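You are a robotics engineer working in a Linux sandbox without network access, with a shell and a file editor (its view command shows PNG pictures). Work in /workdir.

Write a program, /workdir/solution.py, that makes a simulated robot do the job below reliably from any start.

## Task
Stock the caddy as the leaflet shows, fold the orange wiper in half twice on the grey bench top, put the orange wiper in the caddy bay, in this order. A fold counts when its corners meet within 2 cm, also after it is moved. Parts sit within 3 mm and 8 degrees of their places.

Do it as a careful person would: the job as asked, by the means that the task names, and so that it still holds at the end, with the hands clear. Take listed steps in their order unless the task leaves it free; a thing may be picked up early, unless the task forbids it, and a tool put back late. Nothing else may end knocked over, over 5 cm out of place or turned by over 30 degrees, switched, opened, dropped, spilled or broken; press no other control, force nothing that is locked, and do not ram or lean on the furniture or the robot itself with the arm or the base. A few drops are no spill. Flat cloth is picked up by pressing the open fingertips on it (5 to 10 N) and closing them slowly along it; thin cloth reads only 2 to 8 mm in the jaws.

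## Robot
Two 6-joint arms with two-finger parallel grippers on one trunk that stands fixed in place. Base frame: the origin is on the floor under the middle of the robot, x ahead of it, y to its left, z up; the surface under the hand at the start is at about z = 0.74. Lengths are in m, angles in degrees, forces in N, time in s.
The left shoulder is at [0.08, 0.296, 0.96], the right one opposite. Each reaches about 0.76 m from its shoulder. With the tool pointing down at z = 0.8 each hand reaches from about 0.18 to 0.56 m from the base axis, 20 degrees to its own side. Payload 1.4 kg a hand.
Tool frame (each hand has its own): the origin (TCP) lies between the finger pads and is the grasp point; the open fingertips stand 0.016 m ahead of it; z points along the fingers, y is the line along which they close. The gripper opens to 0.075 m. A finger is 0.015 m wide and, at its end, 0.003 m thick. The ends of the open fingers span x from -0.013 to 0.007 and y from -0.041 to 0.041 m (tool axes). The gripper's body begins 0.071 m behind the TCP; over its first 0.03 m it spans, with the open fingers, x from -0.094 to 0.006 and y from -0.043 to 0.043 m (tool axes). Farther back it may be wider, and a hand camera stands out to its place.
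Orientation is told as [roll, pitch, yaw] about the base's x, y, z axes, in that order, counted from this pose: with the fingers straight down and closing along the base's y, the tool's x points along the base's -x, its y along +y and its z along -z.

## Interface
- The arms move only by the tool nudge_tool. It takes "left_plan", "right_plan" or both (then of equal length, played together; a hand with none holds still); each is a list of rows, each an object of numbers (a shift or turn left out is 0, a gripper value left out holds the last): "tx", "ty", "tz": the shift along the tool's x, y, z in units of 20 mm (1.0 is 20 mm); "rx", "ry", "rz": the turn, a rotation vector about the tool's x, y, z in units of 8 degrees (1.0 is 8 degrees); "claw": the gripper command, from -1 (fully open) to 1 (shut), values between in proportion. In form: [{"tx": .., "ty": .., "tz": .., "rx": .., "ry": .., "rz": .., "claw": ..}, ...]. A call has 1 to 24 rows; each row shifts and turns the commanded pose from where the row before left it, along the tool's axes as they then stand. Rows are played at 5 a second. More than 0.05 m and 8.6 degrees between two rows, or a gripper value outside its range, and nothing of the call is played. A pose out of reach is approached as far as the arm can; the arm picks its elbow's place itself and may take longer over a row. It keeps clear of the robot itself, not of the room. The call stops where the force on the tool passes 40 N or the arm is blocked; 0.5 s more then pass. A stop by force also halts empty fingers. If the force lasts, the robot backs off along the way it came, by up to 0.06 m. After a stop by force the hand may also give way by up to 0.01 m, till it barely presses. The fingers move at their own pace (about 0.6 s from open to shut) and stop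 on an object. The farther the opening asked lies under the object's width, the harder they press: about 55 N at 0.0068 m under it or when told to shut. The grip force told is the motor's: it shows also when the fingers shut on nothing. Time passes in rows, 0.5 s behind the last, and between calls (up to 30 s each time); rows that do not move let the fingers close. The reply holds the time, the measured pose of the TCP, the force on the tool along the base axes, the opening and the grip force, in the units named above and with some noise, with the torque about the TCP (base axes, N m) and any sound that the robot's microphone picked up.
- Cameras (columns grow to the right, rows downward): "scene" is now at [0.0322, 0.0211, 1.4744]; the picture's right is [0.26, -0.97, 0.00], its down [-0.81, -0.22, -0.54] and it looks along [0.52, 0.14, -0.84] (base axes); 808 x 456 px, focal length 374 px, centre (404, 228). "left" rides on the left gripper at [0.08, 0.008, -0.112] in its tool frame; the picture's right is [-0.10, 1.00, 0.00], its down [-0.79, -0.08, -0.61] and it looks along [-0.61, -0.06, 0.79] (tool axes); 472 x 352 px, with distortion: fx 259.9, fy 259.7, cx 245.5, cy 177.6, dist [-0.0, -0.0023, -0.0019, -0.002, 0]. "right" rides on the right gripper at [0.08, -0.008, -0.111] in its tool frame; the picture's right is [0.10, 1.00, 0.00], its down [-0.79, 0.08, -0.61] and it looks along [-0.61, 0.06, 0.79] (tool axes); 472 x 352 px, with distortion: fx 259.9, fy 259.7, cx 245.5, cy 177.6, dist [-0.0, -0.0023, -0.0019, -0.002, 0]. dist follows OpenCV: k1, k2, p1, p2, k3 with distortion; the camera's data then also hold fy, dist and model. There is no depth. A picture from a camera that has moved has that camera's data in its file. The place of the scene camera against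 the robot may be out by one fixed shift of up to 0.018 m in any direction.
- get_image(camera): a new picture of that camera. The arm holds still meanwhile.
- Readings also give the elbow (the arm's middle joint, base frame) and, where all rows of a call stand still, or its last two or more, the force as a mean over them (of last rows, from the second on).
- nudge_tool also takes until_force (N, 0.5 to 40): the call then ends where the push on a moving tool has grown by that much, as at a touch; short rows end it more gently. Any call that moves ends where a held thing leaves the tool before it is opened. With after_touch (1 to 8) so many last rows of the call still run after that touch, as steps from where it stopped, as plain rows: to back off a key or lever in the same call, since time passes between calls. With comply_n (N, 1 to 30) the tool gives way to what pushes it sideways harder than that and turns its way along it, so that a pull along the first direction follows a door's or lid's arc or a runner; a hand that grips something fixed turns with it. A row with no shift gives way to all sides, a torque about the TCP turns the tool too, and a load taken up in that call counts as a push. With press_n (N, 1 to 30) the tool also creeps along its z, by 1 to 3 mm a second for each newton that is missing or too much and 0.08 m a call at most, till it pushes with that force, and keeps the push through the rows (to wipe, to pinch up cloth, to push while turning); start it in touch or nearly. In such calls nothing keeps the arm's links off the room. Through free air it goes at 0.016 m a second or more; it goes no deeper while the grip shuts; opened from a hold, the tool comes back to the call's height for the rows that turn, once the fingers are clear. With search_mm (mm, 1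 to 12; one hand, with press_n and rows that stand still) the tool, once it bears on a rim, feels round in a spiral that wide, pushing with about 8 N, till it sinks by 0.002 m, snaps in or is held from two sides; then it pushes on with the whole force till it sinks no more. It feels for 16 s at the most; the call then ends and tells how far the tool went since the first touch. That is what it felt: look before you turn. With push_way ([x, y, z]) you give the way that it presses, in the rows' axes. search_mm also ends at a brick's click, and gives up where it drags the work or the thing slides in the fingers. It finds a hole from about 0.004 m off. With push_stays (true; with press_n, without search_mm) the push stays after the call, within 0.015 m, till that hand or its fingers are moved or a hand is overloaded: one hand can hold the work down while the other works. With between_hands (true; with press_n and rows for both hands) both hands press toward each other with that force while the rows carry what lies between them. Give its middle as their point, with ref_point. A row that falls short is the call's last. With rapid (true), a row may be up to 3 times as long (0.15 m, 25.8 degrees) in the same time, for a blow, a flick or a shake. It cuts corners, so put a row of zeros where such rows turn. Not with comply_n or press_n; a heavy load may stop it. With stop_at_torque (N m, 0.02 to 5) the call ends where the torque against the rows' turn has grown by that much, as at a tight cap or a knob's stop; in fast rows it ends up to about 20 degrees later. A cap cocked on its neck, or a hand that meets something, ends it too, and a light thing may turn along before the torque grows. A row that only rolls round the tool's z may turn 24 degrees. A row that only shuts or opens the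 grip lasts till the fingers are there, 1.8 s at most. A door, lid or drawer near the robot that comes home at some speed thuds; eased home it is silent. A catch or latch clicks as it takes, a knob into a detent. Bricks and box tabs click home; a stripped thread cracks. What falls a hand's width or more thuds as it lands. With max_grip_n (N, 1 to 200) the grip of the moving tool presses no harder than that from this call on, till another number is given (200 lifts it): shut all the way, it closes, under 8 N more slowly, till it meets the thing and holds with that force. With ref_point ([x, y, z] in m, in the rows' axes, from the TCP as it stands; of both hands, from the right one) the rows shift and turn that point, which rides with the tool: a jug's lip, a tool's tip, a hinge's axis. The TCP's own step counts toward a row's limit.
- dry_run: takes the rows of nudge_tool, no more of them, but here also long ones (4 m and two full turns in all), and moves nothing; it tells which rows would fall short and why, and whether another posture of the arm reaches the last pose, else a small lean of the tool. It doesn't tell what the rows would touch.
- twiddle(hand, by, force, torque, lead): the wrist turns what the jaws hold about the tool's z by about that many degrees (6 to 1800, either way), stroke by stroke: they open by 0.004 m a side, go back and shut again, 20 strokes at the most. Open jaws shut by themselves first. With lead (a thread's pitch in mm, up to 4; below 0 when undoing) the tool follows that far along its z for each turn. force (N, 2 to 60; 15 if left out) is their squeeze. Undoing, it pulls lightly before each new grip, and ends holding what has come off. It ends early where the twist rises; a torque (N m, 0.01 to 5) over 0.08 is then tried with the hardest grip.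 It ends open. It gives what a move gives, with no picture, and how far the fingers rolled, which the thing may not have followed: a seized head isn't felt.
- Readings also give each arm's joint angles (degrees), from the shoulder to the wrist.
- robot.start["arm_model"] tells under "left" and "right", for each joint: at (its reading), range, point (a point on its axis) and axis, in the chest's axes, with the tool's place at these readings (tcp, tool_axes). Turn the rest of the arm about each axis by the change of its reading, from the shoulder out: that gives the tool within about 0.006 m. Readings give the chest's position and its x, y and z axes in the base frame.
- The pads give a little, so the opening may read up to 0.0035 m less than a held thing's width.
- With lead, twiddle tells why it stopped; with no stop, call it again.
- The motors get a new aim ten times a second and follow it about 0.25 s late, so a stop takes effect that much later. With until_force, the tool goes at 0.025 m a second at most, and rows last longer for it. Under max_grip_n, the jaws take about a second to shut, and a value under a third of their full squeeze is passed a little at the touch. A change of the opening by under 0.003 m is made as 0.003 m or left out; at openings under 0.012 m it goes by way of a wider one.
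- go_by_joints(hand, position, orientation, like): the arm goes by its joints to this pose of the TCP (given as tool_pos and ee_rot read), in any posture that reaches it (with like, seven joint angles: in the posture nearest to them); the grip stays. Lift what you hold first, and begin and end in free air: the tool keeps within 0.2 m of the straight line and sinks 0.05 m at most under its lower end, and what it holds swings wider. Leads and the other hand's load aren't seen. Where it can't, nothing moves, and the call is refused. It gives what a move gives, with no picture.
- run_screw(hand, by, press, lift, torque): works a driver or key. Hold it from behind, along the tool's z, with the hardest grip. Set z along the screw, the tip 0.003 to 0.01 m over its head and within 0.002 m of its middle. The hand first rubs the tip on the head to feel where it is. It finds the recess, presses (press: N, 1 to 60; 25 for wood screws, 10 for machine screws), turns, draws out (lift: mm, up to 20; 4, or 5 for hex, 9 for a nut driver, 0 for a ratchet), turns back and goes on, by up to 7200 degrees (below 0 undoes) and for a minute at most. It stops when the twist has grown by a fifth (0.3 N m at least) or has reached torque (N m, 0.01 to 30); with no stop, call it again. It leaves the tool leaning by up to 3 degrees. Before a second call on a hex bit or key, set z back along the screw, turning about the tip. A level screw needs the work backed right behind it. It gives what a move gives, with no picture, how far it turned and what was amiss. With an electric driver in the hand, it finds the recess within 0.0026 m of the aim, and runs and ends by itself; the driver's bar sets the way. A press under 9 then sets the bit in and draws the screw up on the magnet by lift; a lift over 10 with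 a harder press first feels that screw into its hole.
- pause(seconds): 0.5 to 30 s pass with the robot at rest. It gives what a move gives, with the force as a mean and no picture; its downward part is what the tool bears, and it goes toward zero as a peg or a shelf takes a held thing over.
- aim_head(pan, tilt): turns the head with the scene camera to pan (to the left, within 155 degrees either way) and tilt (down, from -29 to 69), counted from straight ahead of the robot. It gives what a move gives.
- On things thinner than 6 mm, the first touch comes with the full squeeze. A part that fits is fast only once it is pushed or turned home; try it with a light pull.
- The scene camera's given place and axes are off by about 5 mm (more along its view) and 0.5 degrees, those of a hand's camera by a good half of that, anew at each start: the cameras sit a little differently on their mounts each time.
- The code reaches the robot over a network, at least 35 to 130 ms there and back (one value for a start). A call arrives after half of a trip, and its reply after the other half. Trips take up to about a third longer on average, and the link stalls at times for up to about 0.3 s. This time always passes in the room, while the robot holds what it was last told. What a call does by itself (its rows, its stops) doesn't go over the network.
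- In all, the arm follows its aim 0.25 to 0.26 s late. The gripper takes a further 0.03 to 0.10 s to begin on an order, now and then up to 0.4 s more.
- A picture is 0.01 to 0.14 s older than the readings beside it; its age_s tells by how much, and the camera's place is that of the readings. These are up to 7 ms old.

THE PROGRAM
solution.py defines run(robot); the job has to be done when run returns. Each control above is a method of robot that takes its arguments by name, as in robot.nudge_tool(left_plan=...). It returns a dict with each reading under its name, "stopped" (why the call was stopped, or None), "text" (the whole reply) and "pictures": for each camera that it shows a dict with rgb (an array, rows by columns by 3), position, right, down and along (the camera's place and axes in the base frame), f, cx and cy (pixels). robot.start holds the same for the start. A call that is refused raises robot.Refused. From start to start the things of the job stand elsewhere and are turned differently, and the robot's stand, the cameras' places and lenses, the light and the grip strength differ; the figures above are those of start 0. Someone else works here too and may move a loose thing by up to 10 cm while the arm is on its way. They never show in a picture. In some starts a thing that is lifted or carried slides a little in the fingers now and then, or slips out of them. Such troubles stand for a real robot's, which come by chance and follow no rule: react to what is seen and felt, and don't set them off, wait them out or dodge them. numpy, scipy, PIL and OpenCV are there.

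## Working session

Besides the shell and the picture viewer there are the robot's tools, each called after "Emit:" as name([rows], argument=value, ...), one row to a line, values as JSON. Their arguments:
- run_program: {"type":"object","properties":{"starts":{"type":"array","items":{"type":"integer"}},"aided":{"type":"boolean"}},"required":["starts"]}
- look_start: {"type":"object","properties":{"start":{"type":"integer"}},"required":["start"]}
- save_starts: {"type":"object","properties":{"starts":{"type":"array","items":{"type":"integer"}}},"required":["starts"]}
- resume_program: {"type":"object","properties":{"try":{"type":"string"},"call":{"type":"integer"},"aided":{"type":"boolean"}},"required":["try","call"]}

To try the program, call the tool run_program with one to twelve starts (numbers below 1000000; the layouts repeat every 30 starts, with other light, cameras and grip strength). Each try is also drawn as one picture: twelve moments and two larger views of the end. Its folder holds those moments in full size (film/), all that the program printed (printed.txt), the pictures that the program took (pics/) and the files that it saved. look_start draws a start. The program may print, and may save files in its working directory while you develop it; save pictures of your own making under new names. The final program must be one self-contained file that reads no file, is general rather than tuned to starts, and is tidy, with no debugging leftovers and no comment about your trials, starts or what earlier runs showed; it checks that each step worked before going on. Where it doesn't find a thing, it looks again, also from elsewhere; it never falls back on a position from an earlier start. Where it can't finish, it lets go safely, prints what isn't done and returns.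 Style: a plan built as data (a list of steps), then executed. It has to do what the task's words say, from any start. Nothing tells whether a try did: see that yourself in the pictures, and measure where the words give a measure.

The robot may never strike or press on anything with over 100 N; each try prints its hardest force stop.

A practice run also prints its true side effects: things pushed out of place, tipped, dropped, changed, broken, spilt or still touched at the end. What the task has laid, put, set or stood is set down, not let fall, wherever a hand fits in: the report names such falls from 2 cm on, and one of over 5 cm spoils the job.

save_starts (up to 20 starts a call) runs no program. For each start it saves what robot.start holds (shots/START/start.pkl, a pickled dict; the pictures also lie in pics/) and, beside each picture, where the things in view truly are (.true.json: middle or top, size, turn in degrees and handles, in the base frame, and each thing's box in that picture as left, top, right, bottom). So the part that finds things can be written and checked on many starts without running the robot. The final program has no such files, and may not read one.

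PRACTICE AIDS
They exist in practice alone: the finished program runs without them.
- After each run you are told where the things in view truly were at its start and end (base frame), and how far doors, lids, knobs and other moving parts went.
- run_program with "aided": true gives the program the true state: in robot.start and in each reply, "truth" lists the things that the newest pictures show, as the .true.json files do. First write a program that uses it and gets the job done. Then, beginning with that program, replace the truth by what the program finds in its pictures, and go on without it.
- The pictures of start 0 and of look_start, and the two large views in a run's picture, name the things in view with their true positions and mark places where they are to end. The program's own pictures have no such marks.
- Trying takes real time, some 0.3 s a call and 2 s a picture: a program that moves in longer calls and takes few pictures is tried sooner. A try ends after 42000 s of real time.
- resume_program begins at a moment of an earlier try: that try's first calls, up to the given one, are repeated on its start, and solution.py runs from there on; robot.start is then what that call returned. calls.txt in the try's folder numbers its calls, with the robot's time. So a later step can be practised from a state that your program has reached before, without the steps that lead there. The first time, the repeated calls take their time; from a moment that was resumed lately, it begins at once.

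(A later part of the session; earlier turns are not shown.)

View /workdir/view/v.png

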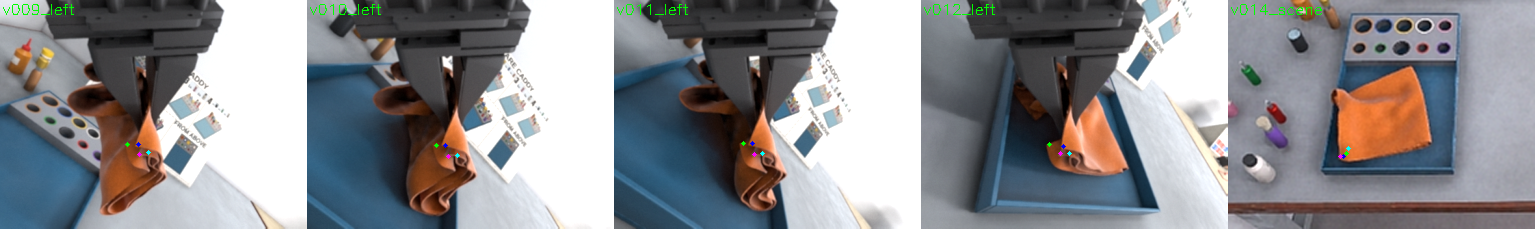

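```bash
cd /workdir/dev; cat > e7.py <<'EOF'
def astride(rig,room,o,depth=0.028,lean=-20,opening=0.04,drift=0.008,weight=4.5,end=0.0,way=None,bay=True,down=0.008):
    edge=side_edge(o,'left'); ahead=unit(edge.along+edge.inward); across=np.cross(UP,ahead)
    pinch=Pinch(at_height(edge.corners['left']+(depth-0.008)*ahead,BENCH_Z),across,min(2*depth+0.016,0.074),drift*ahead,ahead,weight=weight)
    holds=choose_holds(room,{'left':[pinch]},rig.arms['right'].balls); hover_over(rig,room,holds,0.04)
    seen=sight_corner(rig,'left',edge); ST('taking')
    hold=close_on(rig,{'left':holds['left'].moved(pose_of(seen.middle-edge.middle))})['left']; rig.look('left'); ST('stage closed'); dbg('ST z',np.round(1e3*(W('_')[_D.ids,2]-BENCH_Z)))
    corner = at_height(carry(room.caddy, BAY_MIDDLE + [-HALF_SIDE / 2, HALF_SIDE / 2, 0]), BAY_Z); h=heading_of(room.caddy[:3,0])-45
    st=np.array(way or [(0.18,0.215),(0.18,0.165),(0.165,0.14),(0.135,0.115),(0.105,0.09),(0.075,0.065),(0.045,0.04),(0.02,0.022),(0.0,down)])
    track=corner+(st+[depth-0.008+drift+end,0])@[level(h),UP]
    carry_wiper(rig,room,{'left':track[0]},{'left':tool_axes(h,lean)}); rig.look('left'); ST('stage hang')
    lead_wiper(rig,room,{'left':track[1:6]},{'left':tool_axes(h,lean)},step=0.02); rig.look('left'); ST('stage')
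    lead_wiper(rig,room,{'left':track[6:]},{'left':tool_axes(h,0)},step=0.02); rig.look('left'); ST('stage down')
    rig.shift({'left':0*UP},jaws={'left':opening},rest=2); rig.look('left'); ST('stage open'); rig.shift({'left':0.05*UP},step=0.012)
def run(robot):
    k,ids=ARGS
    rig,caddy=dev_setup(robot,False); rig.look('scene'); room=dev_room(caddy,rig.arms); _D.ids=ids; _D.tag='start'
    astride(rig,room,look_over(rig,room),**k); _D.tag='stow'; o=look_over(rig,room); dbg('ST misfit',round(o.misfit(HALF_SIDE,HALF_SIDE),3),np.round(1e3*(carry(np.linalg.inv(room.caddy),o.frame)-BAY_MIDDLE)[:,:2]).tolist())
EOF
./B.sh e7.py '(dict(),[1,2,3,0])' 0 none.py
```

```text
(no output)
```

Emit:
resume_program(try="156_start0", call=165, aided=true)

```text
start 0: the program ran to its end; ended at 322 s after 25 calls; force stops 0; side effects: none; picture: runs/161_start0/film.png
truly, at the start (base frame, m): spirit bottle middle [0.304, 0.44, 0.778], turned 89.0 degrees; grease pot middle [0.709, 0.355, 0.764], turned -65.0 degrees; polish bottle middle [0.298, 0.344, 0.774], turned 88.0 degrees; swab tube middle [0.407, 0.429, 0.78], turned 78.0 degrees; brass brush middle [0.587, 0.288, 0.781], turned -69.0 degrees; go gauge middle [0.465, 0.403, 0.773], turned -94.0 degrees; loupe middle [0.537, 0.34, 0.761], turned -34.0 degrees; no-go gauge middle [0.393, 0.343, 0.773], turned -64.0 degrees; bristle brush middle [0.352, 0.333, 0.781], turned -68.0 degrees; orange wiper middle [0.424, -0.151, 0.764], its own corners [[0.425, -0.152, 0.741], [0.429, -0.251, 0.747], [0.478, -0.137, 0.753], [0.371, -0.069, 0.741]], 18% lying open; grey bench top top [0.598, -0.06, 0.74], turned -90.0 degrees; caddy bay top [0.398, 0.155, 0.744], turned -90.0 degrees; care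 caddy middle [0.448, 0.155, 0.752], turned -90.0 degrees
truly, at the end (base frame, m): oil bottle middle [0.612, 0.344, 0.784], turned -157.0 degrees; spirit bottle middle [0.304, 0.44, 0.778], turned 89.0 degrees; grease pot middle [0.709, 0.355, 0.764], turned -65.0 degrees; polish bottle middle [0.298, 0.344, 0.774], turned 88.0 degrees; swab tube middle [0.407, 0.429, 0.78], turned 78.0 degrees; brass brush middle [0.587, 0.288, 0.781], turned -69.0 degrees; go gauge middle [0.465, 0.403, 0.773], turned -94.0 degrees; loupe middle [0.537, 0.34, 0.761], turned -34.0 degrees; no-go gauge middle [0.393, 0.343, 0.773], turned -64.0 degrees; bristle brush middle [0.352, 0.333, 0.781], turned -68.0 degrees; orange wiper middle [0.397, 0.15, 0.755], its own corners [[0.339, 0.218, 0.77], [0.347, 0.23, 0.747], [0.339, 0.22, 0.754], [0.337, 0.221, 0.755]], 23% lying open; grey bench top top [0.598, -0.06, 0.74], turned -90.0 degrees; caddy bay top [0.398, 0.155, 0.744], turned -90.0 degrees
```

```bash
cd /workdir/dev; ./D.sh; python3 vs.py 3 0.9 'ST stage|ST stow' 0 '161_*'
```

```text
== 161_start0 10 views
c3 ST start (5,6,1) (7,13,-1) (2,4,5) all 15
c5 ST taking (5,6,1) (7,13,-1) (2,4,5) all 15
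c13 closed [0.0057]
c14 ST stage closed (-7,-6,15) (-11,-6,15) (-10,-10,14) all 20
c14 ST z [24. 39. 39. 38.]
c16 ST stage hang (-9,-6,13) (-12,-7,12) (-11,-10,11) all 18
c18 ST stage (-3,-11,13) (-6,-12,14) (-6,-15,11) all 20
c20 ST stage down (-6,-8,15) (-10,-8,15) (-8,-11,14) all 20
c22 ST stage open (-9,-10,7) (-12,-10,10) (-11,-13,24) all 29
c25 ST stow (-8,-10,7) (-10,-9,8) (-8,-12,23) all 27
c25 ST misfit 0.028 [[-85.0, -56.0], [63.0, -102.0], [88.0, 58.0], [-53.0, 58.0]]
['161_start0/:4,5,6,7,8,9']
```

View /workdir/view/v.png

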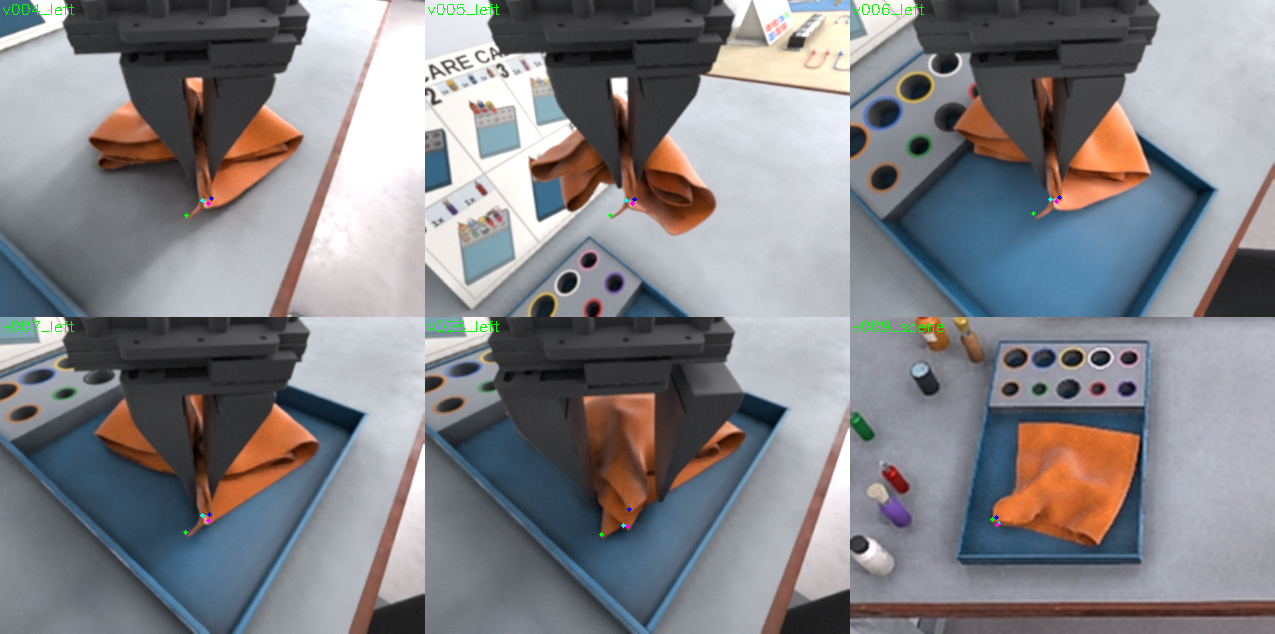

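```bash
cd /workdir/dev; (sed -n '1,7p' e5.py; sed '/^def run/,$d' e6.py; cat <<'EOF'
def run(robot):
    k,pats,ids=ARGS
    rig,caddy=dev_setup(robot,False); rig.look('scene'); room=dev_room(caddy,rig.arms); _D.ids=ids; _D.tag='start'
    stow2(rig,room,look_over(rig,room),**k); _D.tag='stow'; o=look_over(rig,room); dbg('ST misfit',round(o.misfit(HALF_SIDE,HALF_SIDE),3),np.round(1e3*(carry(np.linalg.inv(room.caddy),o.frame)-BAY_MIDDLE)[:,:2]).tolist())
    for p in pats: pat(rig,room,o,*p)
EOF
) > e8.py; sed -i "s/rig.look('left'); ST('stage')/rig.look('left'); W('stage')/; s/rig.look('left'); ST('pressed'); //" e8.py
./B.sh e8.py '(dict(gap=0.018,stages=[([(0.165,0.19,0.03)],(35,15,20)),([(0.165,0.14,0.03),(0.15,0.118,0.027),(0.127,0.098,0.022),(0.103,0.078,0.016)],(45,15,20)),([(0.078,0.058,0.01)],(50,15,15)),([(0.053,0.036,0.005),(0.03,0.02,0)],(50,0,0))],opening=0.025),[(0.018,0.025,0.025)],[1,2,3,0])' 0 none.py
```

```text
(no output)
```

Emit:
resume_program(try="156_start0", call=165, aided=true)

```text
start 0: the program ran to its end; ended at 344 s after 48 calls; force stops 0; side effects: none; picture: runs/162_start0/film.png
truly, at the start (base frame, m): spirit bottle middle [0.304, 0.44, 0.778], turned 89.0 degrees; grease pot middle [0.709, 0.355, 0.764], turned -65.0 degrees; polish bottle middle [0.298, 0.344, 0.774], turned 88.0 degrees; swab tube middle [0.407, 0.429, 0.78], turned 78.0 degrees; brass brush middle [0.587, 0.288, 0.781], turned -69.0 degrees; go gauge middle [0.465, 0.403, 0.773], turned -94.0 degrees; loupe middle [0.537, 0.34, 0.761], turned -34.0 degrees; no-go gauge middle [0.393, 0.343, 0.773], turned -64.0 degrees; bristle brush middle [0.352, 0.333, 0.781], turned -68.0 degrees; orange wiper middle [0.424, -0.151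, 0.764], its own corners [[0.425, -0.152, 0.741], [0.429, -0.251, 0.747], [0.478, -0.137, 0.753], [0.371, -0.069, 0.741]], 18% lying open; grey bench top top [0.598, -0.06, 0.74], turned -90.0 degrees; caddy bay top [0.398, 0.155, 0.744], turned -90.0 degrees; care caddy middle [0.448, 0.155, 0.752], turned -90.0 degrees
truly, at the end (base frame, m): spirit bottle middle [0.304, 0.44, 0.778], turned 89.0 degrees; grease pot middle [0.709, 0.355, 0.764], turned -65.0 degrees; polish bottle middle [0.298, 0.344, 0.774], turned 88.0 degrees; swab tube middle [0.407, 0.429, 0.78], turned 78.0 degrees; go gauge middle [0.465, 0.403, 0.773], turned -94.0 degrees; loupe middle [0.537, 0.34, 0.761], turned -34.0 degrees; no-go gauge middle [0.393, 0.343, 0.773], turned -64.0 degrees; bristle brush middle [0.352, 0.333, 0.781], turned -68.0 degrees; orange wiper middle [0.388, 0.153, 0.753], its own corners [[0.323, 0.23, 0.747], [0.334, 0.211, 0.748], [0.331, 0.225, 0.745], [0.325, 0.229, 0.745]], 24% lying open; grey bench top top [0.598, -0.06, 0.74], turned -90.0 degrees; caddy bay top [0.398, 0.155, 0.744], turned -90.0 degrees; care caddy middle [0.448, 0.155, 0.752], turned -90.0 degrees; leaflet middle [0.758, 0.01, 0.873], turned -88.0 degrees
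```

```bash
cd /workdir/dev; ./D.sh; ./B.sh e8.py '(dict(gap=0.018,depth=0.044,stages=[([(0.165,0.19,0.03)],(20,0,30)),([(0.165,0.14,0.03),(0.15,0.118,0.027),(0.127,0.098,0.022),(0.103,0.078,0.016)],(45,0,30)),([(0.075,0.058,0.01)],(55,5,25)),([(0.048,0.036,0.005),(0.024,0.02,0)],(55,0,0))],opening=0.02),[(0.018,0.025,0.025)],[1,2,3,0])' 0 none.py
```

```text
== 162_start0 17 views
c3 ST start (5,6,1) (7,13,-1) (2,4,5) all 15
c5 ST taking (5,6,1) (7,13,-1) (2,4,5) all 15
c14 closed [0.0073]
c15 BEHIND 4 0.59 [ 9. 23. 29. 33.]
c17 ST down (0,-21,2) (2,-15,7) (2,-13,10) all 21
c21 ST taking (0,4,0) (-4,7,0) (-5,5,4) all 8
c28 closed [0.005]
c29 BEHIND 8 0.0 [38. 29. 39. 45.]
c29 ST closed (-4,1,-9) (-6,8,1) (-4,11,7) all 19
c38 ST down (-4,-3,-9) (-6,8,-2) (-5,12,4) all 20
c42 ST stow (-3,11,-5) (-9,17,-3) (-10,17,0) all 20
c42 ST misfit 0.037 [[-75.0, -77.0], [86.0, -71.0], [35.0, 90.0], [-73.0, 73.0]]
c48 ST pat (0.018, 0.025, 0.025, 4.0, 0.0) (-3,14,-3) (-9,18,-3) (-11,19,-1) all 22
```

Emit:
resume_program(try="156_start0", call=165, aided=true)

```text
start 0: the program ran to its end; ended at 343 s after 48 calls; force stops 0; side effects: none; picture: runs/163_start0/film.png
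truly, at the start (base frame, m): spirit bottle middle [0.304, 0.44, 0.778], turned 89.0 degrees; grease pot middle [0.709, 0.355, 0.764], turned -65.0 degrees; polish bottle middle [0.298, 0.344, 0.774], turned 88.0 degrees; swab tube middle [0.407, 0.429, 0.78], turned 78.0 degrees; brass brush middle [0.587, 0.288, 0.781], turned -69.0 degrees; go gauge middle [0.465, 0.403, 0.773], turned -94.0 degrees; loupe middle [0.537, 0.34, 0.761], turned -34.0 degrees; no-go gauge middle [0.393, 0.343, 0.773], turned -64.0 degrees; bristle brush middle [0.352, 0.333, 0.781], turned -68.0 degrees; orange wiper middle [0.424, -0.151, 0.764], its own corners [[0.425, -0.152, 0.741], [0.429, -0.251, 0.747], [0.478, -0.137, 0.753], [0.371, -0.069, 0.741]], 18% lying open; grey bench top top [0.598, -0.06, 0.74], turned -90.0 degrees; caddy bay top [0.398, 0.155, 0.744], turned -90.0 degrees; care caddy middle [0.448, 0.155, 0.752], turned -90.0 degrees
truly, at the end (base frame, m): spirit bottle middle [0.304, 0.44, 0.778], turned 89.0 degrees; grease pot middle [0.709, 0.355, 0.764], turned -65.0 degrees; polish bottle middle [0.298, 0.344, 0.774], turned 88.0 degrees; swab tube middle [0.407, 0.429, 0.78], turned 78.0 degrees; go gauge middle [0.465, 0.403, 0.773], turned -94.0 degrees; loupe middle [0.537, 0.34, 0.761], turned -34.0 degrees; no-go gauge middle [0.393, 0.343, 0.773], turned -64.0 degrees; bristle brush middle [0.352, 0.333, 0.781], turned -68.0 degrees; orange wiper middle [0.387, 0.154, 0.754], its own corners [[0.324, 0.231, 0.75], [0.353, 0.196, 0.745], [0.331, 0.228, 0.745], [0.323, 0.231, 0.747]], 25% lying open; grey bench top top [0.598, -0.06, 0.74], turned -90.0 degrees; caddy bay top [0.398, 0.155, 0.744], turned -90.0 degrees; care caddy middle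 [0.448, 0.155, 0.752], turned -90.0 degrees; leaflet middle [0.758, 0.01, 0.873], turned -88.0 degrees
```

```bash
cd /workdir/dev; ./D.sh; python3 vs.py 6 0.55 'wiper stage|ST stow|ST pat' 0 '162_*' '163_*'
```

```text
== 163_start0 17 views
c3 ST start (5,6,1) (7,13,-1) (2,4,5) all 15
c5 ST taking (5,6,1) (7,13,-1) (2,4,5) all 15
c13 closed [0.0043]
c14 BEHIND 4 1.0 [ 8. 25. 27. 62.]
c16 ST down (7,-19,3) (7,-17,5) (-1,-21,41) all 46
c20 ST taking (5,-1,2) (1,4,4) (-3,1,13) all 14
c26 closed [0.0088]
c27 BEHIND 8 0.0 [22. 34. 40. 48.]
c27 ST closed (-5,-2,12) (-5,1,18) (-6,3,26) all 27
c36 ST down (-13,21,21) (-12,26,27) (-13,29,34) all 47
c40 ST stow (-11,35,0) (-18,37,0) (-20,34,5) all 41
c40 ST misfit 0.024 [[-83.0, -77.0], [74.0, -71.0], [49.0, 88.0], [-73.0, 80.0]]
c48 ST pat (0.018, 0.025, 0.025, 4.0, 0.0) (-22,32,0) (-30,35,2) (-29,35,5) all 46
['162_start0/:9,10,11,12,14,16', '163_start0/:9,10,11,12,14,16']
```

View /workdir/view/v.png

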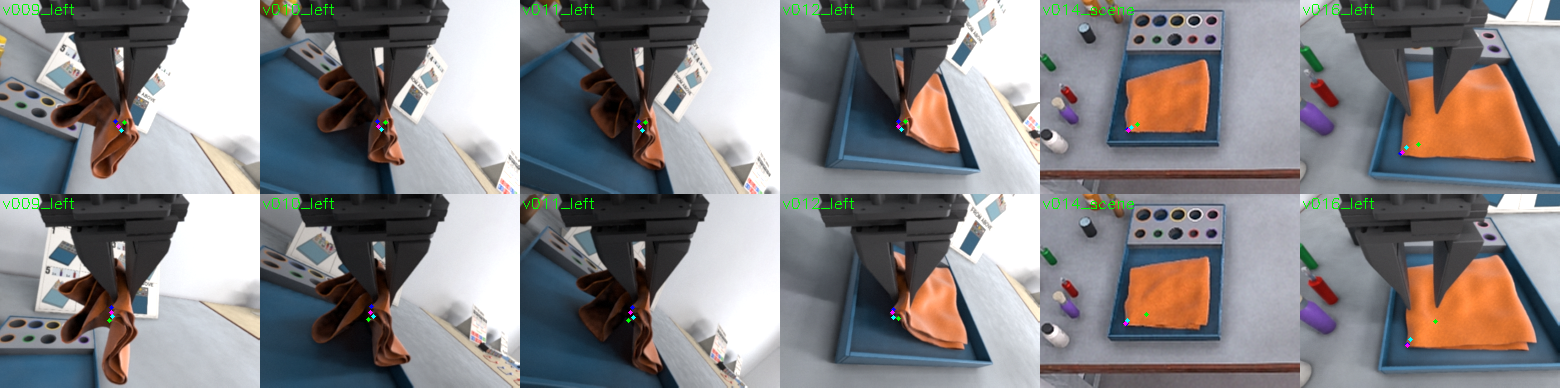

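```bash
cd /workdir/dev; ./B.sh e8.py '(dict(gap=0.018,depth=0.06,stages=[([(0.15,0.19,0.1)],(20,0,0)),([(0.15,0.145,0.1),(0.14,0.122,0.09),(0.12,0.1,0.072),(0.098,0.078,0.052)],(25,5,0)),([(0.076,0.056,0.034)],(30,5,0)),([(0.056,0.036,0.016),(0.04,0.018,0)],(30,0,0))],opening=0.035),[(0.018,0.025,0.025)],[1,2,3,0])' 0 none.py
```

```text
(no output)
```

Emit:
resume_program(try="156_start0", call=165, aided=true)

```text
start 0: the program ran to its end; ended at 328 s after 35 calls; force stops 0; side effects: none; picture: runs/164_start0/film.png
truly, at the start (base frame, m): spirit bottle middle [0.304, 0.44, 0.778], turned 89.0 degrees; grease pot middle [0.709, 0.355, 0.764], turned -65.0 degrees; polish bottle middle [0.298, 0.344, 0.774], turned 88.0 degrees; swab tube middle [0.407, 0.429, 0.78], turned 78.0 degrees; brass brush middle [0.587, 0.288, 0.781], turned -69.0 degrees; go gauge middle [0.465, 0.403, 0.773], turned -94.0 degrees; loupe middle [0.537, 0.34, 0.761], turned -34.0 degrees; no-go gauge middle [0.393, 0.343, 0.773], turned -64.0 degrees; bristle brush middle [0.352, 0.333, 0.781], turned -68.0 degrees; orange wiper middle [0.424, -0.151, 0.764], its own corners [[0.425, -0.152, 0.741], [0.429, -0.251, 0.747], [0.478, -0.137, 0.753], [0.371, -0.069, 0.741]], 18% lying open; grey bench top top [0.598, -0.06, 0.74], turned -90.0 degrees; caddy bay top [0.398, 0.155, 0.744], turned -90.0 degrees; care caddy middle [0.448, 0.155, 0.752], turned -90.0 degrees
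truly, at the end (base frame, m): oil bottle middle [0.612, 0.344, 0.784], turned -157.0 degrees; spirit bottle middle [0.304, 0.44, 0.778], turned 89.0 degrees; grease pot middle [0.709, 0.355, 0.764], turned -65.0 degrees; polish bottle middle [0.298, 0.344, 0.774], turned 88.0 degrees; swab tube middle [0.407, 0.429, 0.78], turned 78.0 degrees; go gauge middle [0.465, 0.403, 0.773], turned -94.0 degrees; loupe middle [0.537, 0.34, 0.761], turned -34.0 degrees; no-go gauge middle [0.393, 0.343, 0.773], turned -64.0 degrees; bristle brush middle [0.352, 0.333, 0.781], turned -68.0 degrees; orange wiper middle [0.391, 0.159, 0.752], its own corners [[0.319, 0.225, 0.749], [0.324, 0.221, 0.745], [0.33, 0.228, 0.745], [0.326, 0.232, 0.745]], 24% lying open; grey bench top top [0.598, -0.06, 0.74], turned -90.0 degrees; caddy bay top [0.398, 0.155, 0.744], turned -90.0 degrees; care caddy middle [0.448, 0.155, 0.752], turned -90.0 degrees
```

```bash
cd /workdir/dev; ./D.sh; python3 vs.py 3 0.9 'wiper stage|ST stow|ST pat' 0 '164_*'
```

```text
== 164_start0 13 views
c3 ST start (5,6,1) (7,13,-1) (2,4,5) all 15
c5 ST taking (5,6,1) (7,13,-1) (2,4,5) all 15
c13 closed [0.007]
c14 BEHIND 4 0.0 [26. 33. 36. 39.]
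c14 ST closed (2,-7,7) (5,2,10) (4,3,13) all 14
c23 ST down (4,-5,8) (6,4,9) (5,6,12) all 14
c27 ST stow (7,7,-2) (8,8,-1) (2,7,9) all 12
c27 ST misfit 0.017 [[-76.0, -67.0], [76.0, -64.0], [81.0, 65.0], [-78.0, 81.0]]
c35 ST pat (0.018, 0.025, 0.025, 4.0, 0.0) (6,7,0) (2,11,0) (-5,4,4) all 12
['164_start0/:5,6,7,8,10,12']
```

View /workdir/view/v.png

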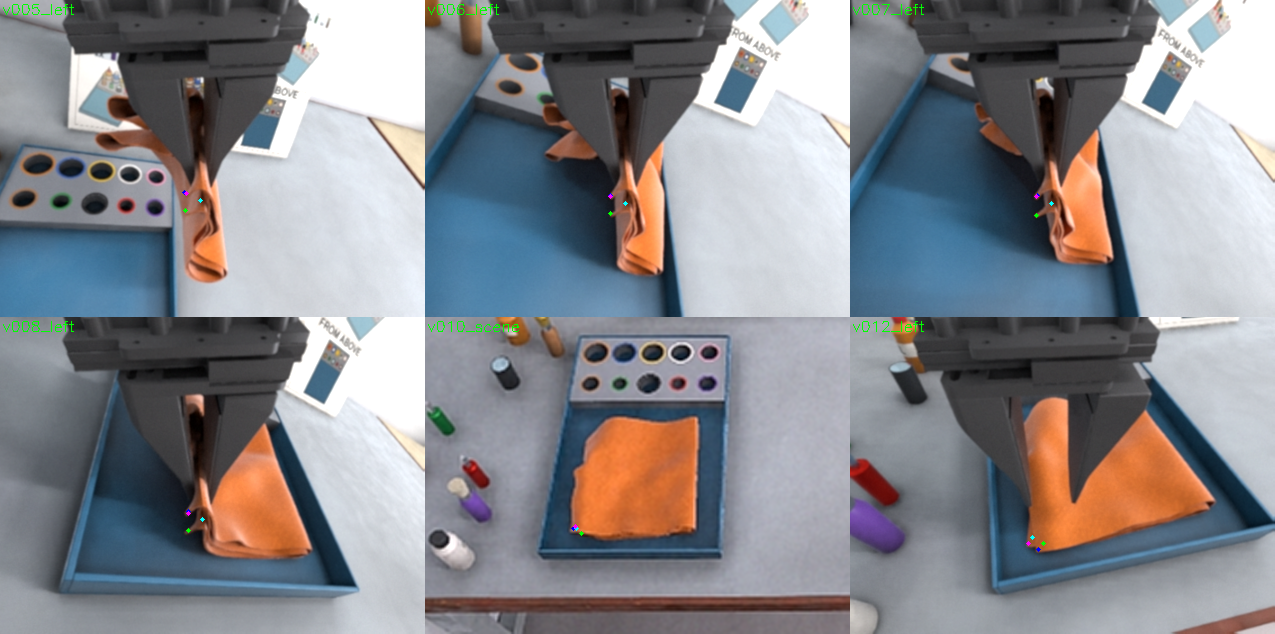

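```bash
cd /workdir/dev; python3 - <<'EOF'
import re
p='src/66_folding.py'; s=open(p).read()
s=s.replace('4: (0.05, 0.0065, 5.0)}','4: (0.06, 0.0065, 5.0)}')
s=re.sub(r'INTO_BAY = .*\n.*\n','',s)
s=s.replace('''# Stretches of the way over the second fold, each with the hand's roll, turn and lean at its end.
''','''# Stretches of the ways over the second fold and into the bay, each with the hand's roll, turn and lean at its end.
''')
s=s.replace('END_GAP, CREEP,','''INTO_BAY = [([(0.15, 0.19, 0.08)], (20, 0, 0)),
            ([(0.15, 0.145, 0.08), (0.14, 0.12, 0.074), (0.115, 0.098, 0.062), (0.085, 0.08, 0.05), (0.06, 0.062, 0.036)], (25, 10, 0)),
            ([(0.047, 0.04, 0.018), (0.044, 0.018, 0)], (30, 0, 0))]
END_GAP, CREEP,''')
a=s.index('    turn = heading_of(place.along) - heading_of(edge.along)\n'); b=s.index('    slip_off(rig, "left", 0.035)')
s=s[:a]+'''    axes = rolled(axes, 0, heading_of(place.along) - heading_of(edge.along))
    for stations, angles in INTO_BAY:
        track = place.corners["left"] + gap * place.along + np.array(stations) @ [place.inward, UP, place.along]
        if stations is INTO_BAY[0][0]:
            carry_wiper(rig, room, {"left": track[0]}, {"left": rolled(axes, *angles)}, stiffness=hinged(place.along))
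        else:
            lead_wiper(rig, room, {"left": track}, {"left": rolled(axes, *angles)}, stiffness=hinged(place.along), step=0.02)
        rig.look('left'); ST('stage')  #dbg
'''+s[b:]
s=s.replace('''(0.071, 0.067)], (50''','''(0.073, 0.067)], (50''').replace('[(0.038, 0.04), (0.02, 0.026), (0.012, 0.014)]','[(0.043, 0.04), (0.025, 0.026), (0.017, 0.014)]').replace('= 0.03, 0.006, 0.018','= 0.03, 0.005, 0.018')
open(p,'w').write(s)
EOF
./B.sh e5.py '(1,[],[1,2,3,0])' 0 none.py
```

```text
(no output)
```

Emit:
resume_program(try="156_start0", call=165, aided=true)

```text
start 0: the program ran to its end; ended at 317 s after 25 calls; force stops 0; side effects: none; picture: runs/165_start0/film.png
truly, at the start (base frame, m): spirit bottle middle [0.304, 0.44, 0.778], turned 89.0 degrees; grease pot middle [0.709, 0.355, 0.764], turned -65.0 degrees; polish bottle middle [0.298, 0.344, 0.774], turned 88.0 degrees; swab tube middle [0.407, 0.429, 0.78], turned 78.0 degrees; brass brush middle [0.587, 0.288, 0.781], turned -69.0 degrees; go gauge middle [0.465, 0.403, 0.773], turned -94.0 degrees; loupe middle [0.537, 0.34, 0.761], turned -34.0 degrees; no-go gauge middle [0.393, 0.343, 0.773], turned -64.0 degrees; bristle brush middle [0.352, 0.333, 0.781], turned -68.0 degrees; orange wiper middle [0.424, -0.151, 0.764], its own corners [[0.425, -0.152, 0.741], [0.429, -0.251, 0.747], [0.478, -0.137, 0.753], [0.371, -0.069, 0.741]], 18% lying open; grey bench top top [0.598, -0.06, 0.74], turned -90.0 degrees; caddy bay top [0.398, 0.155, 0.744], turned -90.0 degrees; care caddy middle [0.448, 0.155, 0.752], turned -90.0 degrees
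truly, at the end (base frame, m): oil bottle middle [0.612, 0.344, 0.784], turned -157.0 degrees; spirit bottle middle [0.304, 0.44, 0.778], turned 89.0 degrees; grease pot middle [0.709, 0.355, 0.764], turned -65.0 degrees; polish bottle middle [0.298, 0.344, 0.774], turned 88.0 degrees; swab tube middle [0.407, 0.429, 0.78], turned 78.0 degrees; brass brush middle [0.587, 0.288, 0.781], turned -69.0 degrees; go gauge middle [0.465, 0.403, 0.773], turned -94.0 degrees; loupe middle [0.537, 0.34, 0.761], turned -34.0 degrees; no-go gauge middle [0.393, 0.343, 0.773], turned -64.0 degrees; bristle brush middle [0.352, 0.333, 0.781], turned -68.0 degrees; orange wiper middle [0.397, 0.164, 0.753], its own corners [[0.319, 0.205, 0.772], [0.322, 0.209, 0.745], [0.324, 0.205, 0.754], [0.323, 0.218, 0.767]], 24% lying open; grey bench top top [0.598, -0.06, 0.74], turned -90.0 degrees; caddy bay top [0.398, 0.155, 0.744], turned -90.0 degrees
```

```bash
cd /workdir/dev; ./D.sh; python3 vs.py 5 0.65 'ST stage|ST stow|APART' 0 '165_*'
```

```text
== 165_start0 10 views
c3 ST stow (5,6,1) (7,13,-1) (2,4,5) all 15
c5 ST taking (5,6,1) (7,13,-1) (2,4,5) all 15
c13 closed [0.0063]
c14 BEHIND 4 0.0 [23. 31. 31. 48.]
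c14 ST closed (5,-5,8) (5,-3,8) (6,10,25) all 28
c16 ST stage (4,-4,8) (4,-2,8) (3,12,24) all 27
c18 ST stage (4,-3,8) (4,-2,8) (1,14,23) all 27
c20 ST stage (4,-2,9) (5,-1,9) (4,16,22) all 27
c21 ST down (4,-2,9) (4,-1,9) (4,16,22) all 27
c25 ST stow (2,-4,9) (1,9,22) (-3,-4,27) all 27
c25 RESULT stow False
['165_start0/:1,5,6,7,9']
```

View /workdir/view/v.png

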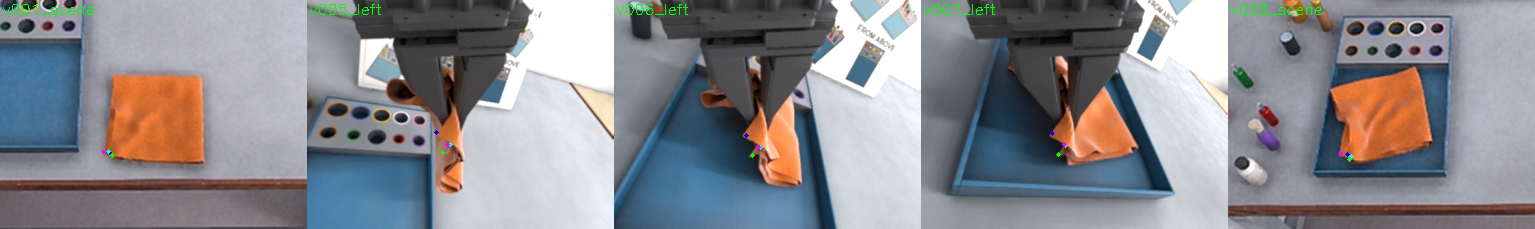

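```bash
cd /workdir/dev; sed -i 's/def stow2(rig,room,o,gap,stages,opening=0.035,depth=0.05,slip=None):/def stow2(rig,room,o,gap,stages,opening=0.035,depth=0.05,slip=None,over=False):/; s/BAY_MIDDLE + \[-HALF_SIDE \/ 2, HALF_SIDE \/ 2, 0\]/BAY_MIDDLE + [-HALF_SIDE \/ 2, HALF_SIDE \/ 2*(1-2*over), 0]/; s/HALF_SIDE, mirrored=True)/HALF_SIDE, mirrored=not over)/' e8.py; ./B.sh e8.py '(dict(gap=0.018,depth=0.056,over=True,stages=[([(0.145,0.19,0.07)],(-20,0,10)),([(0.145,0.145,0.07),(0.135,0.122,0.065),(0.115,0.1,0.053),(0.093,0.08,0.04)],(-40,-10,15)),([(0.071,0.058,0.026)],(-50,-10,10)),([(0.052,0.038,0.012),(0.036,0.022,0)],(-55,0,0))],opening=0.03),[],[1,2,3,0])' 0 none.py
```

```text
(no output)
```

Emit:
resume_program(try="156_start0", call=165, aided=true)

```text
start 0: the program ran to its end; ended at 319 s after 27 calls; force stops 0; side effects: none; picture: runs/166_start0/film.png
truly, at the start (base frame, m): spirit bottle middle [0.304, 0.44, 0.778], turned 89.0 degrees; grease pot middle [0.709, 0.355, 0.764], turned -65.0 degrees; polish bottle middle [0.298, 0.344, 0.774], turned 88.0 degrees; swab tube middle [0.407, 0.429, 0.78], turned 78.0 degrees; brass brush middle [0.587, 0.288, 0.781], turned -69.0 degrees; go gauge middle [0.465, 0.403, 0.773], turned -94.0 degrees; loupe middle [0.537, 0.34, 0.761], turned -34.0 degrees; no-go gauge middle [0.393, 0.343, 0.773], turned -64.0 degrees; bristle brush middle [0.352, 0.333, 0.781], turned -68.0 degrees; orange wiper middle [0.424, -0.151, 0.764], its own corners [[0.425, -0.152, 0.741], [0.429, -0.251, 0.747], [0.478, -0.137, 0.753], [0.371, -0.069, 0.741]], 18% lying open; grey bench top top [0.598, -0.06, 0.74], turned -90.0 degrees; caddy bay top [0.398, 0.155, 0.744], turned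 -90.0 degrees; care caddy middle [0.448, 0.155, 0.752], turned -90.0 degrees
truly, at the end (base frame, m): oil bottle middle [0.612, 0.344, 0.784], turned -157.0 degrees; spirit bottle middle [0.304, 0.44, 0.778], turned 89.0 degrees; grease pot middle [0.709, 0.355, 0.764], turned -65.0 degrees; polish bottle middle [0.298, 0.344, 0.774], turned 88.0 degrees; swab tube middle [0.407, 0.429, 0.78], turned 78.0 degrees; brass brush middle [0.587, 0.288, 0.781], turned -69.0 degrees; go gauge middle [0.465, 0.403, 0.773], turned -94.0 degrees; loupe middle [0.537, 0.34, 0.761], turned -34.0 degrees; no-go gauge middle [0.393, 0.343, 0.773], turned -64.0 degrees; bristle brush middle [0.352, 0.333, 0.781], turned -68.0 degrees; orange wiper middle [0.404, 0.152, 0.756], its own corners [[0.315, 0.097, 0.76], [0.359, 0.189, 0.75], [0.325, 0.121, 0.761], [0.318, 0.101, 0.763]], 24% lying open; grey bench top top [0.598, -0.06, 0.74], turned -90.0 degrees; caddy bay top [0.398, 0.155, 0.744], turned -90.0 degrees
```

```bash
cd /workdir/dev; ./D.sh; python3 vs.py 5 0.65 'wiper stage|ST stow|APART' 0 '166_*'
```

```text
== 166_start0 11 views
c3 ST start (5,6,1) (7,13,-1) (2,4,5) all 15
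c5 ST taking (5,6,1) (7,13,-1) (2,4,5) all 15
c13 closed [0.0065]
c14 BEHIND 4 0.0 [28. 26. 35. 38.]
c14 ST closed (4,2,-2) (3,9,7) (4,9,10) all 14
c23 ST down (-26,-64,21) (-27,-72,30) (-28,-75,33) all 87
c27 ST stow (-34,-68,11) (-41,-88,13) (-44,-92,10) all 102
c27 ST misfit 0.069 [[-40.0, -106.0], [133.0, 21.0], [10.0, 107.0], [-89.0, -21.0]]
['166_start0/:5,6,7,8,10']
```

View /workdir/view/v.png

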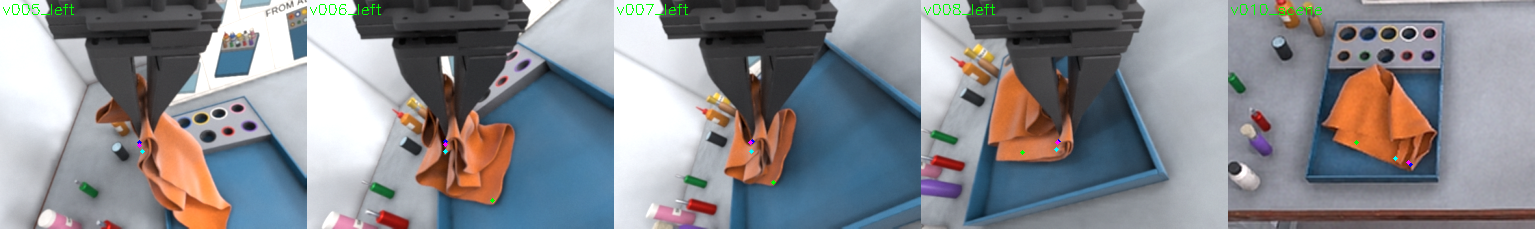

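```bash
cd /workdir/dev; python3 - <<'EOF'
import re
p='src/66_folding.py'; s=open(p).read()
s=re.sub(r'INTO_BAY = .*\n.*\n.*\n','''INTO_BAY = [([(0.15, 0.19, 0.1)], (20, 0, 0)),
            ([(0.15, 0.145, 0.1), (0.14, 0.122, 0.09), (0.12, 0.1, 0.072), (0.098, 0.078, 0.052), (0.076, 0.056, 0.034)], (30, 5, 0)),
            ([(0.056, 0.036, 0.016), (0.04, 0.018, 0)], (30, 0, 0))]
''',s)
s=s.replace('''    place = at_height(edge + (depth - 0.008) / 2 * inward, BENCH_Z + 0.0008 + 0.33 * rise)
''','''    place = edge + (depth - 0.008) / 2 * inward + (BENCH_Z - WIPER_Z + 0.0008 + 0.33 * rise) * UP
''')
s=s.replace('''Outline(rig.look(hand), edge.corners["left"]), edge''','''Outline(rig.look(hand), edge.corners["left"], edge.middle[2]), edge''')
s=s.replace('''    edge = side_edge(outline, "left")
    axes, gap = take_edge(rig, room, "left"''','''    edge = side_edge(Outline(rig.look("scene"), z=room.floor(outline.middle) + 0.002), "left")
    axes, gap = take_edge(rig, room, "left"''')
s=s.replace('''        shifts = {hand: room.lowest[hand] - top + 0.003 * hem.inward for hand, top in tops.items()}
        worst = max(np.linalg.norm(room.lowest[hand] - top) for hand, top in tops.items())
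''','''        misses = {hand: room.lowest[hand] + INSETS[hand] * SIDE[hand] * hem.along - top for hand, top in tops.items()}
        shifts, worst = {hand: miss + 0.003 * hem.inward for hand, miss in misses.items()}, max(map(np.linalg.norm, misses.values()))
''')
s=s.replace('CORNER_OPENING = 0.036\n','CORNER_OPENING, INSETS = 0.036, {"left": 0.003, "right": 0.005}\n')
open(p,'w').write(s)
EOF
cat > e9.py <<'EOF'
def run(robot):
    depth,shift,opening,ids=ARGS
    global slip_off
    GATHERS[2]=(depth,)+GATHERS[2][1:]; FLIPPING[:]=[([(a+shift*(1 if a<0.1 else 0.3),b) for a,b in st],an) for st,an in FLIPPING]
    so=slip_off; slip_off=lambda rig,hand,o:so(rig,hand,opening)
    rig,caddy=dev_setup(robot,False); rig.look('scene'); room=dev_room(caddy,rig.arms); _D.ids=ids; _D.tag='start'
    dbg('DONE',execute([replace(s,tries=1) for s in make_plan()[-2:-1]],rig,room))
EOF
./B.sh e9.py '(0.055,0.019,0.03,[1,2,3,0])' 0 none.py
```

```text
(no output)
```

Emit:
resume_program(try="145_start0", call=142, aided=true)

```text
start 0: the program ran to its end; ended at 289 s after 25 calls; force stops 0; side effects: none; picture: runs/167_start0/film.png
truly, at the start (base frame, m): spirit bottle middle [0.304, 0.44, 0.778], turned 89.0 degrees; grease pot middle [0.709, 0.355, 0.764], turned -65.0 degrees; polish bottle middle [0.298, 0.344, 0.774], turned 88.0 degrees; swab tube middle [0.407, 0.429, 0.78], turned 78.0 degrees; brass brush middle [0.587, 0.288, 0.781], turned -69.0 degrees; go gauge middle [0.465, 0.403, 0.773], turned -94.0 degrees; loupe middle [0.537, 0.34, 0.761], turned -34.0 degrees; no-go gauge middle [0.393, 0.343, 0.773], turned -64.0 degrees; bristle brush middle [0.352, 0.333, 0.781], turned -68.0 degrees; orange wiper middle [0.424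, -0.151, 0.764], its own corners [[0.425, -0.152, 0.741], [0.429, -0.251, 0.747], [0.478, -0.137, 0.753], [0.371, -0.069, 0.741]], 18% lying open; grey bench top top [0.598, -0.06, 0.74], turned -90.0 degrees; caddy bay top [0.398, 0.155, 0.744], turned -90.0 degrees; care caddy middle [0.448, 0.155, 0.752], turned -90.0 degrees
truly, at the end (base frame, m): oil bottle middle [0.612, 0.344, 0.784], turned -157.0 degrees; spirit bottle middle [0.304, 0.44, 0.778], turned 89.0 degrees; grease pot middle [0.709, 0.355, 0.764], turned -65.0 degrees; swab tube middle [0.407, 0.429, 0.78], turned 78.0 degrees; go gauge middle [0.465, 0.403, 0.773], turned -94.0 degrees; orange wiper middle [0.345, -0.087, 0.746], its own corners [[0.293, -0.032, 0.771], [0.283, -0.015, 0.742], [0.286, -0.014, 0.742], [0.286, -0.031, 0.772]], 24% lying open; care caddy middle [0.448, 0.155, 0.752], turned -90.0 degrees
```

```bash
cd /workdir/dev; ./D.sh; python3 vs.py 4 0.8 'BEHIND|ST down|ST fold2 \(|APART' 0 '167_*'
```

```text
== 167_start0 10 views
c3 ST fold2 L (3,3,0) R (6,5,0)
c5 ST taking L (3,3,0) R (6,5,0)
c12 closed [0.0032]
c13 BEHIND 4 0.0 [ 5.  5. 36. 36.]
c19 ST down (3,1,1) (14,-38,32) (25,-39,37) all 59
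c23 ST fold2 (3,1,0) (3,-16,30) (10,-17,29) all 35
c25 APART 9 tip (2,10) low False toperr (-10,9) true (-10,17,-29) (-7,18,-29) (-7,1,1) all 35
c25 RESULT fold2 True
['167_start0/:4,7,8,9']
```

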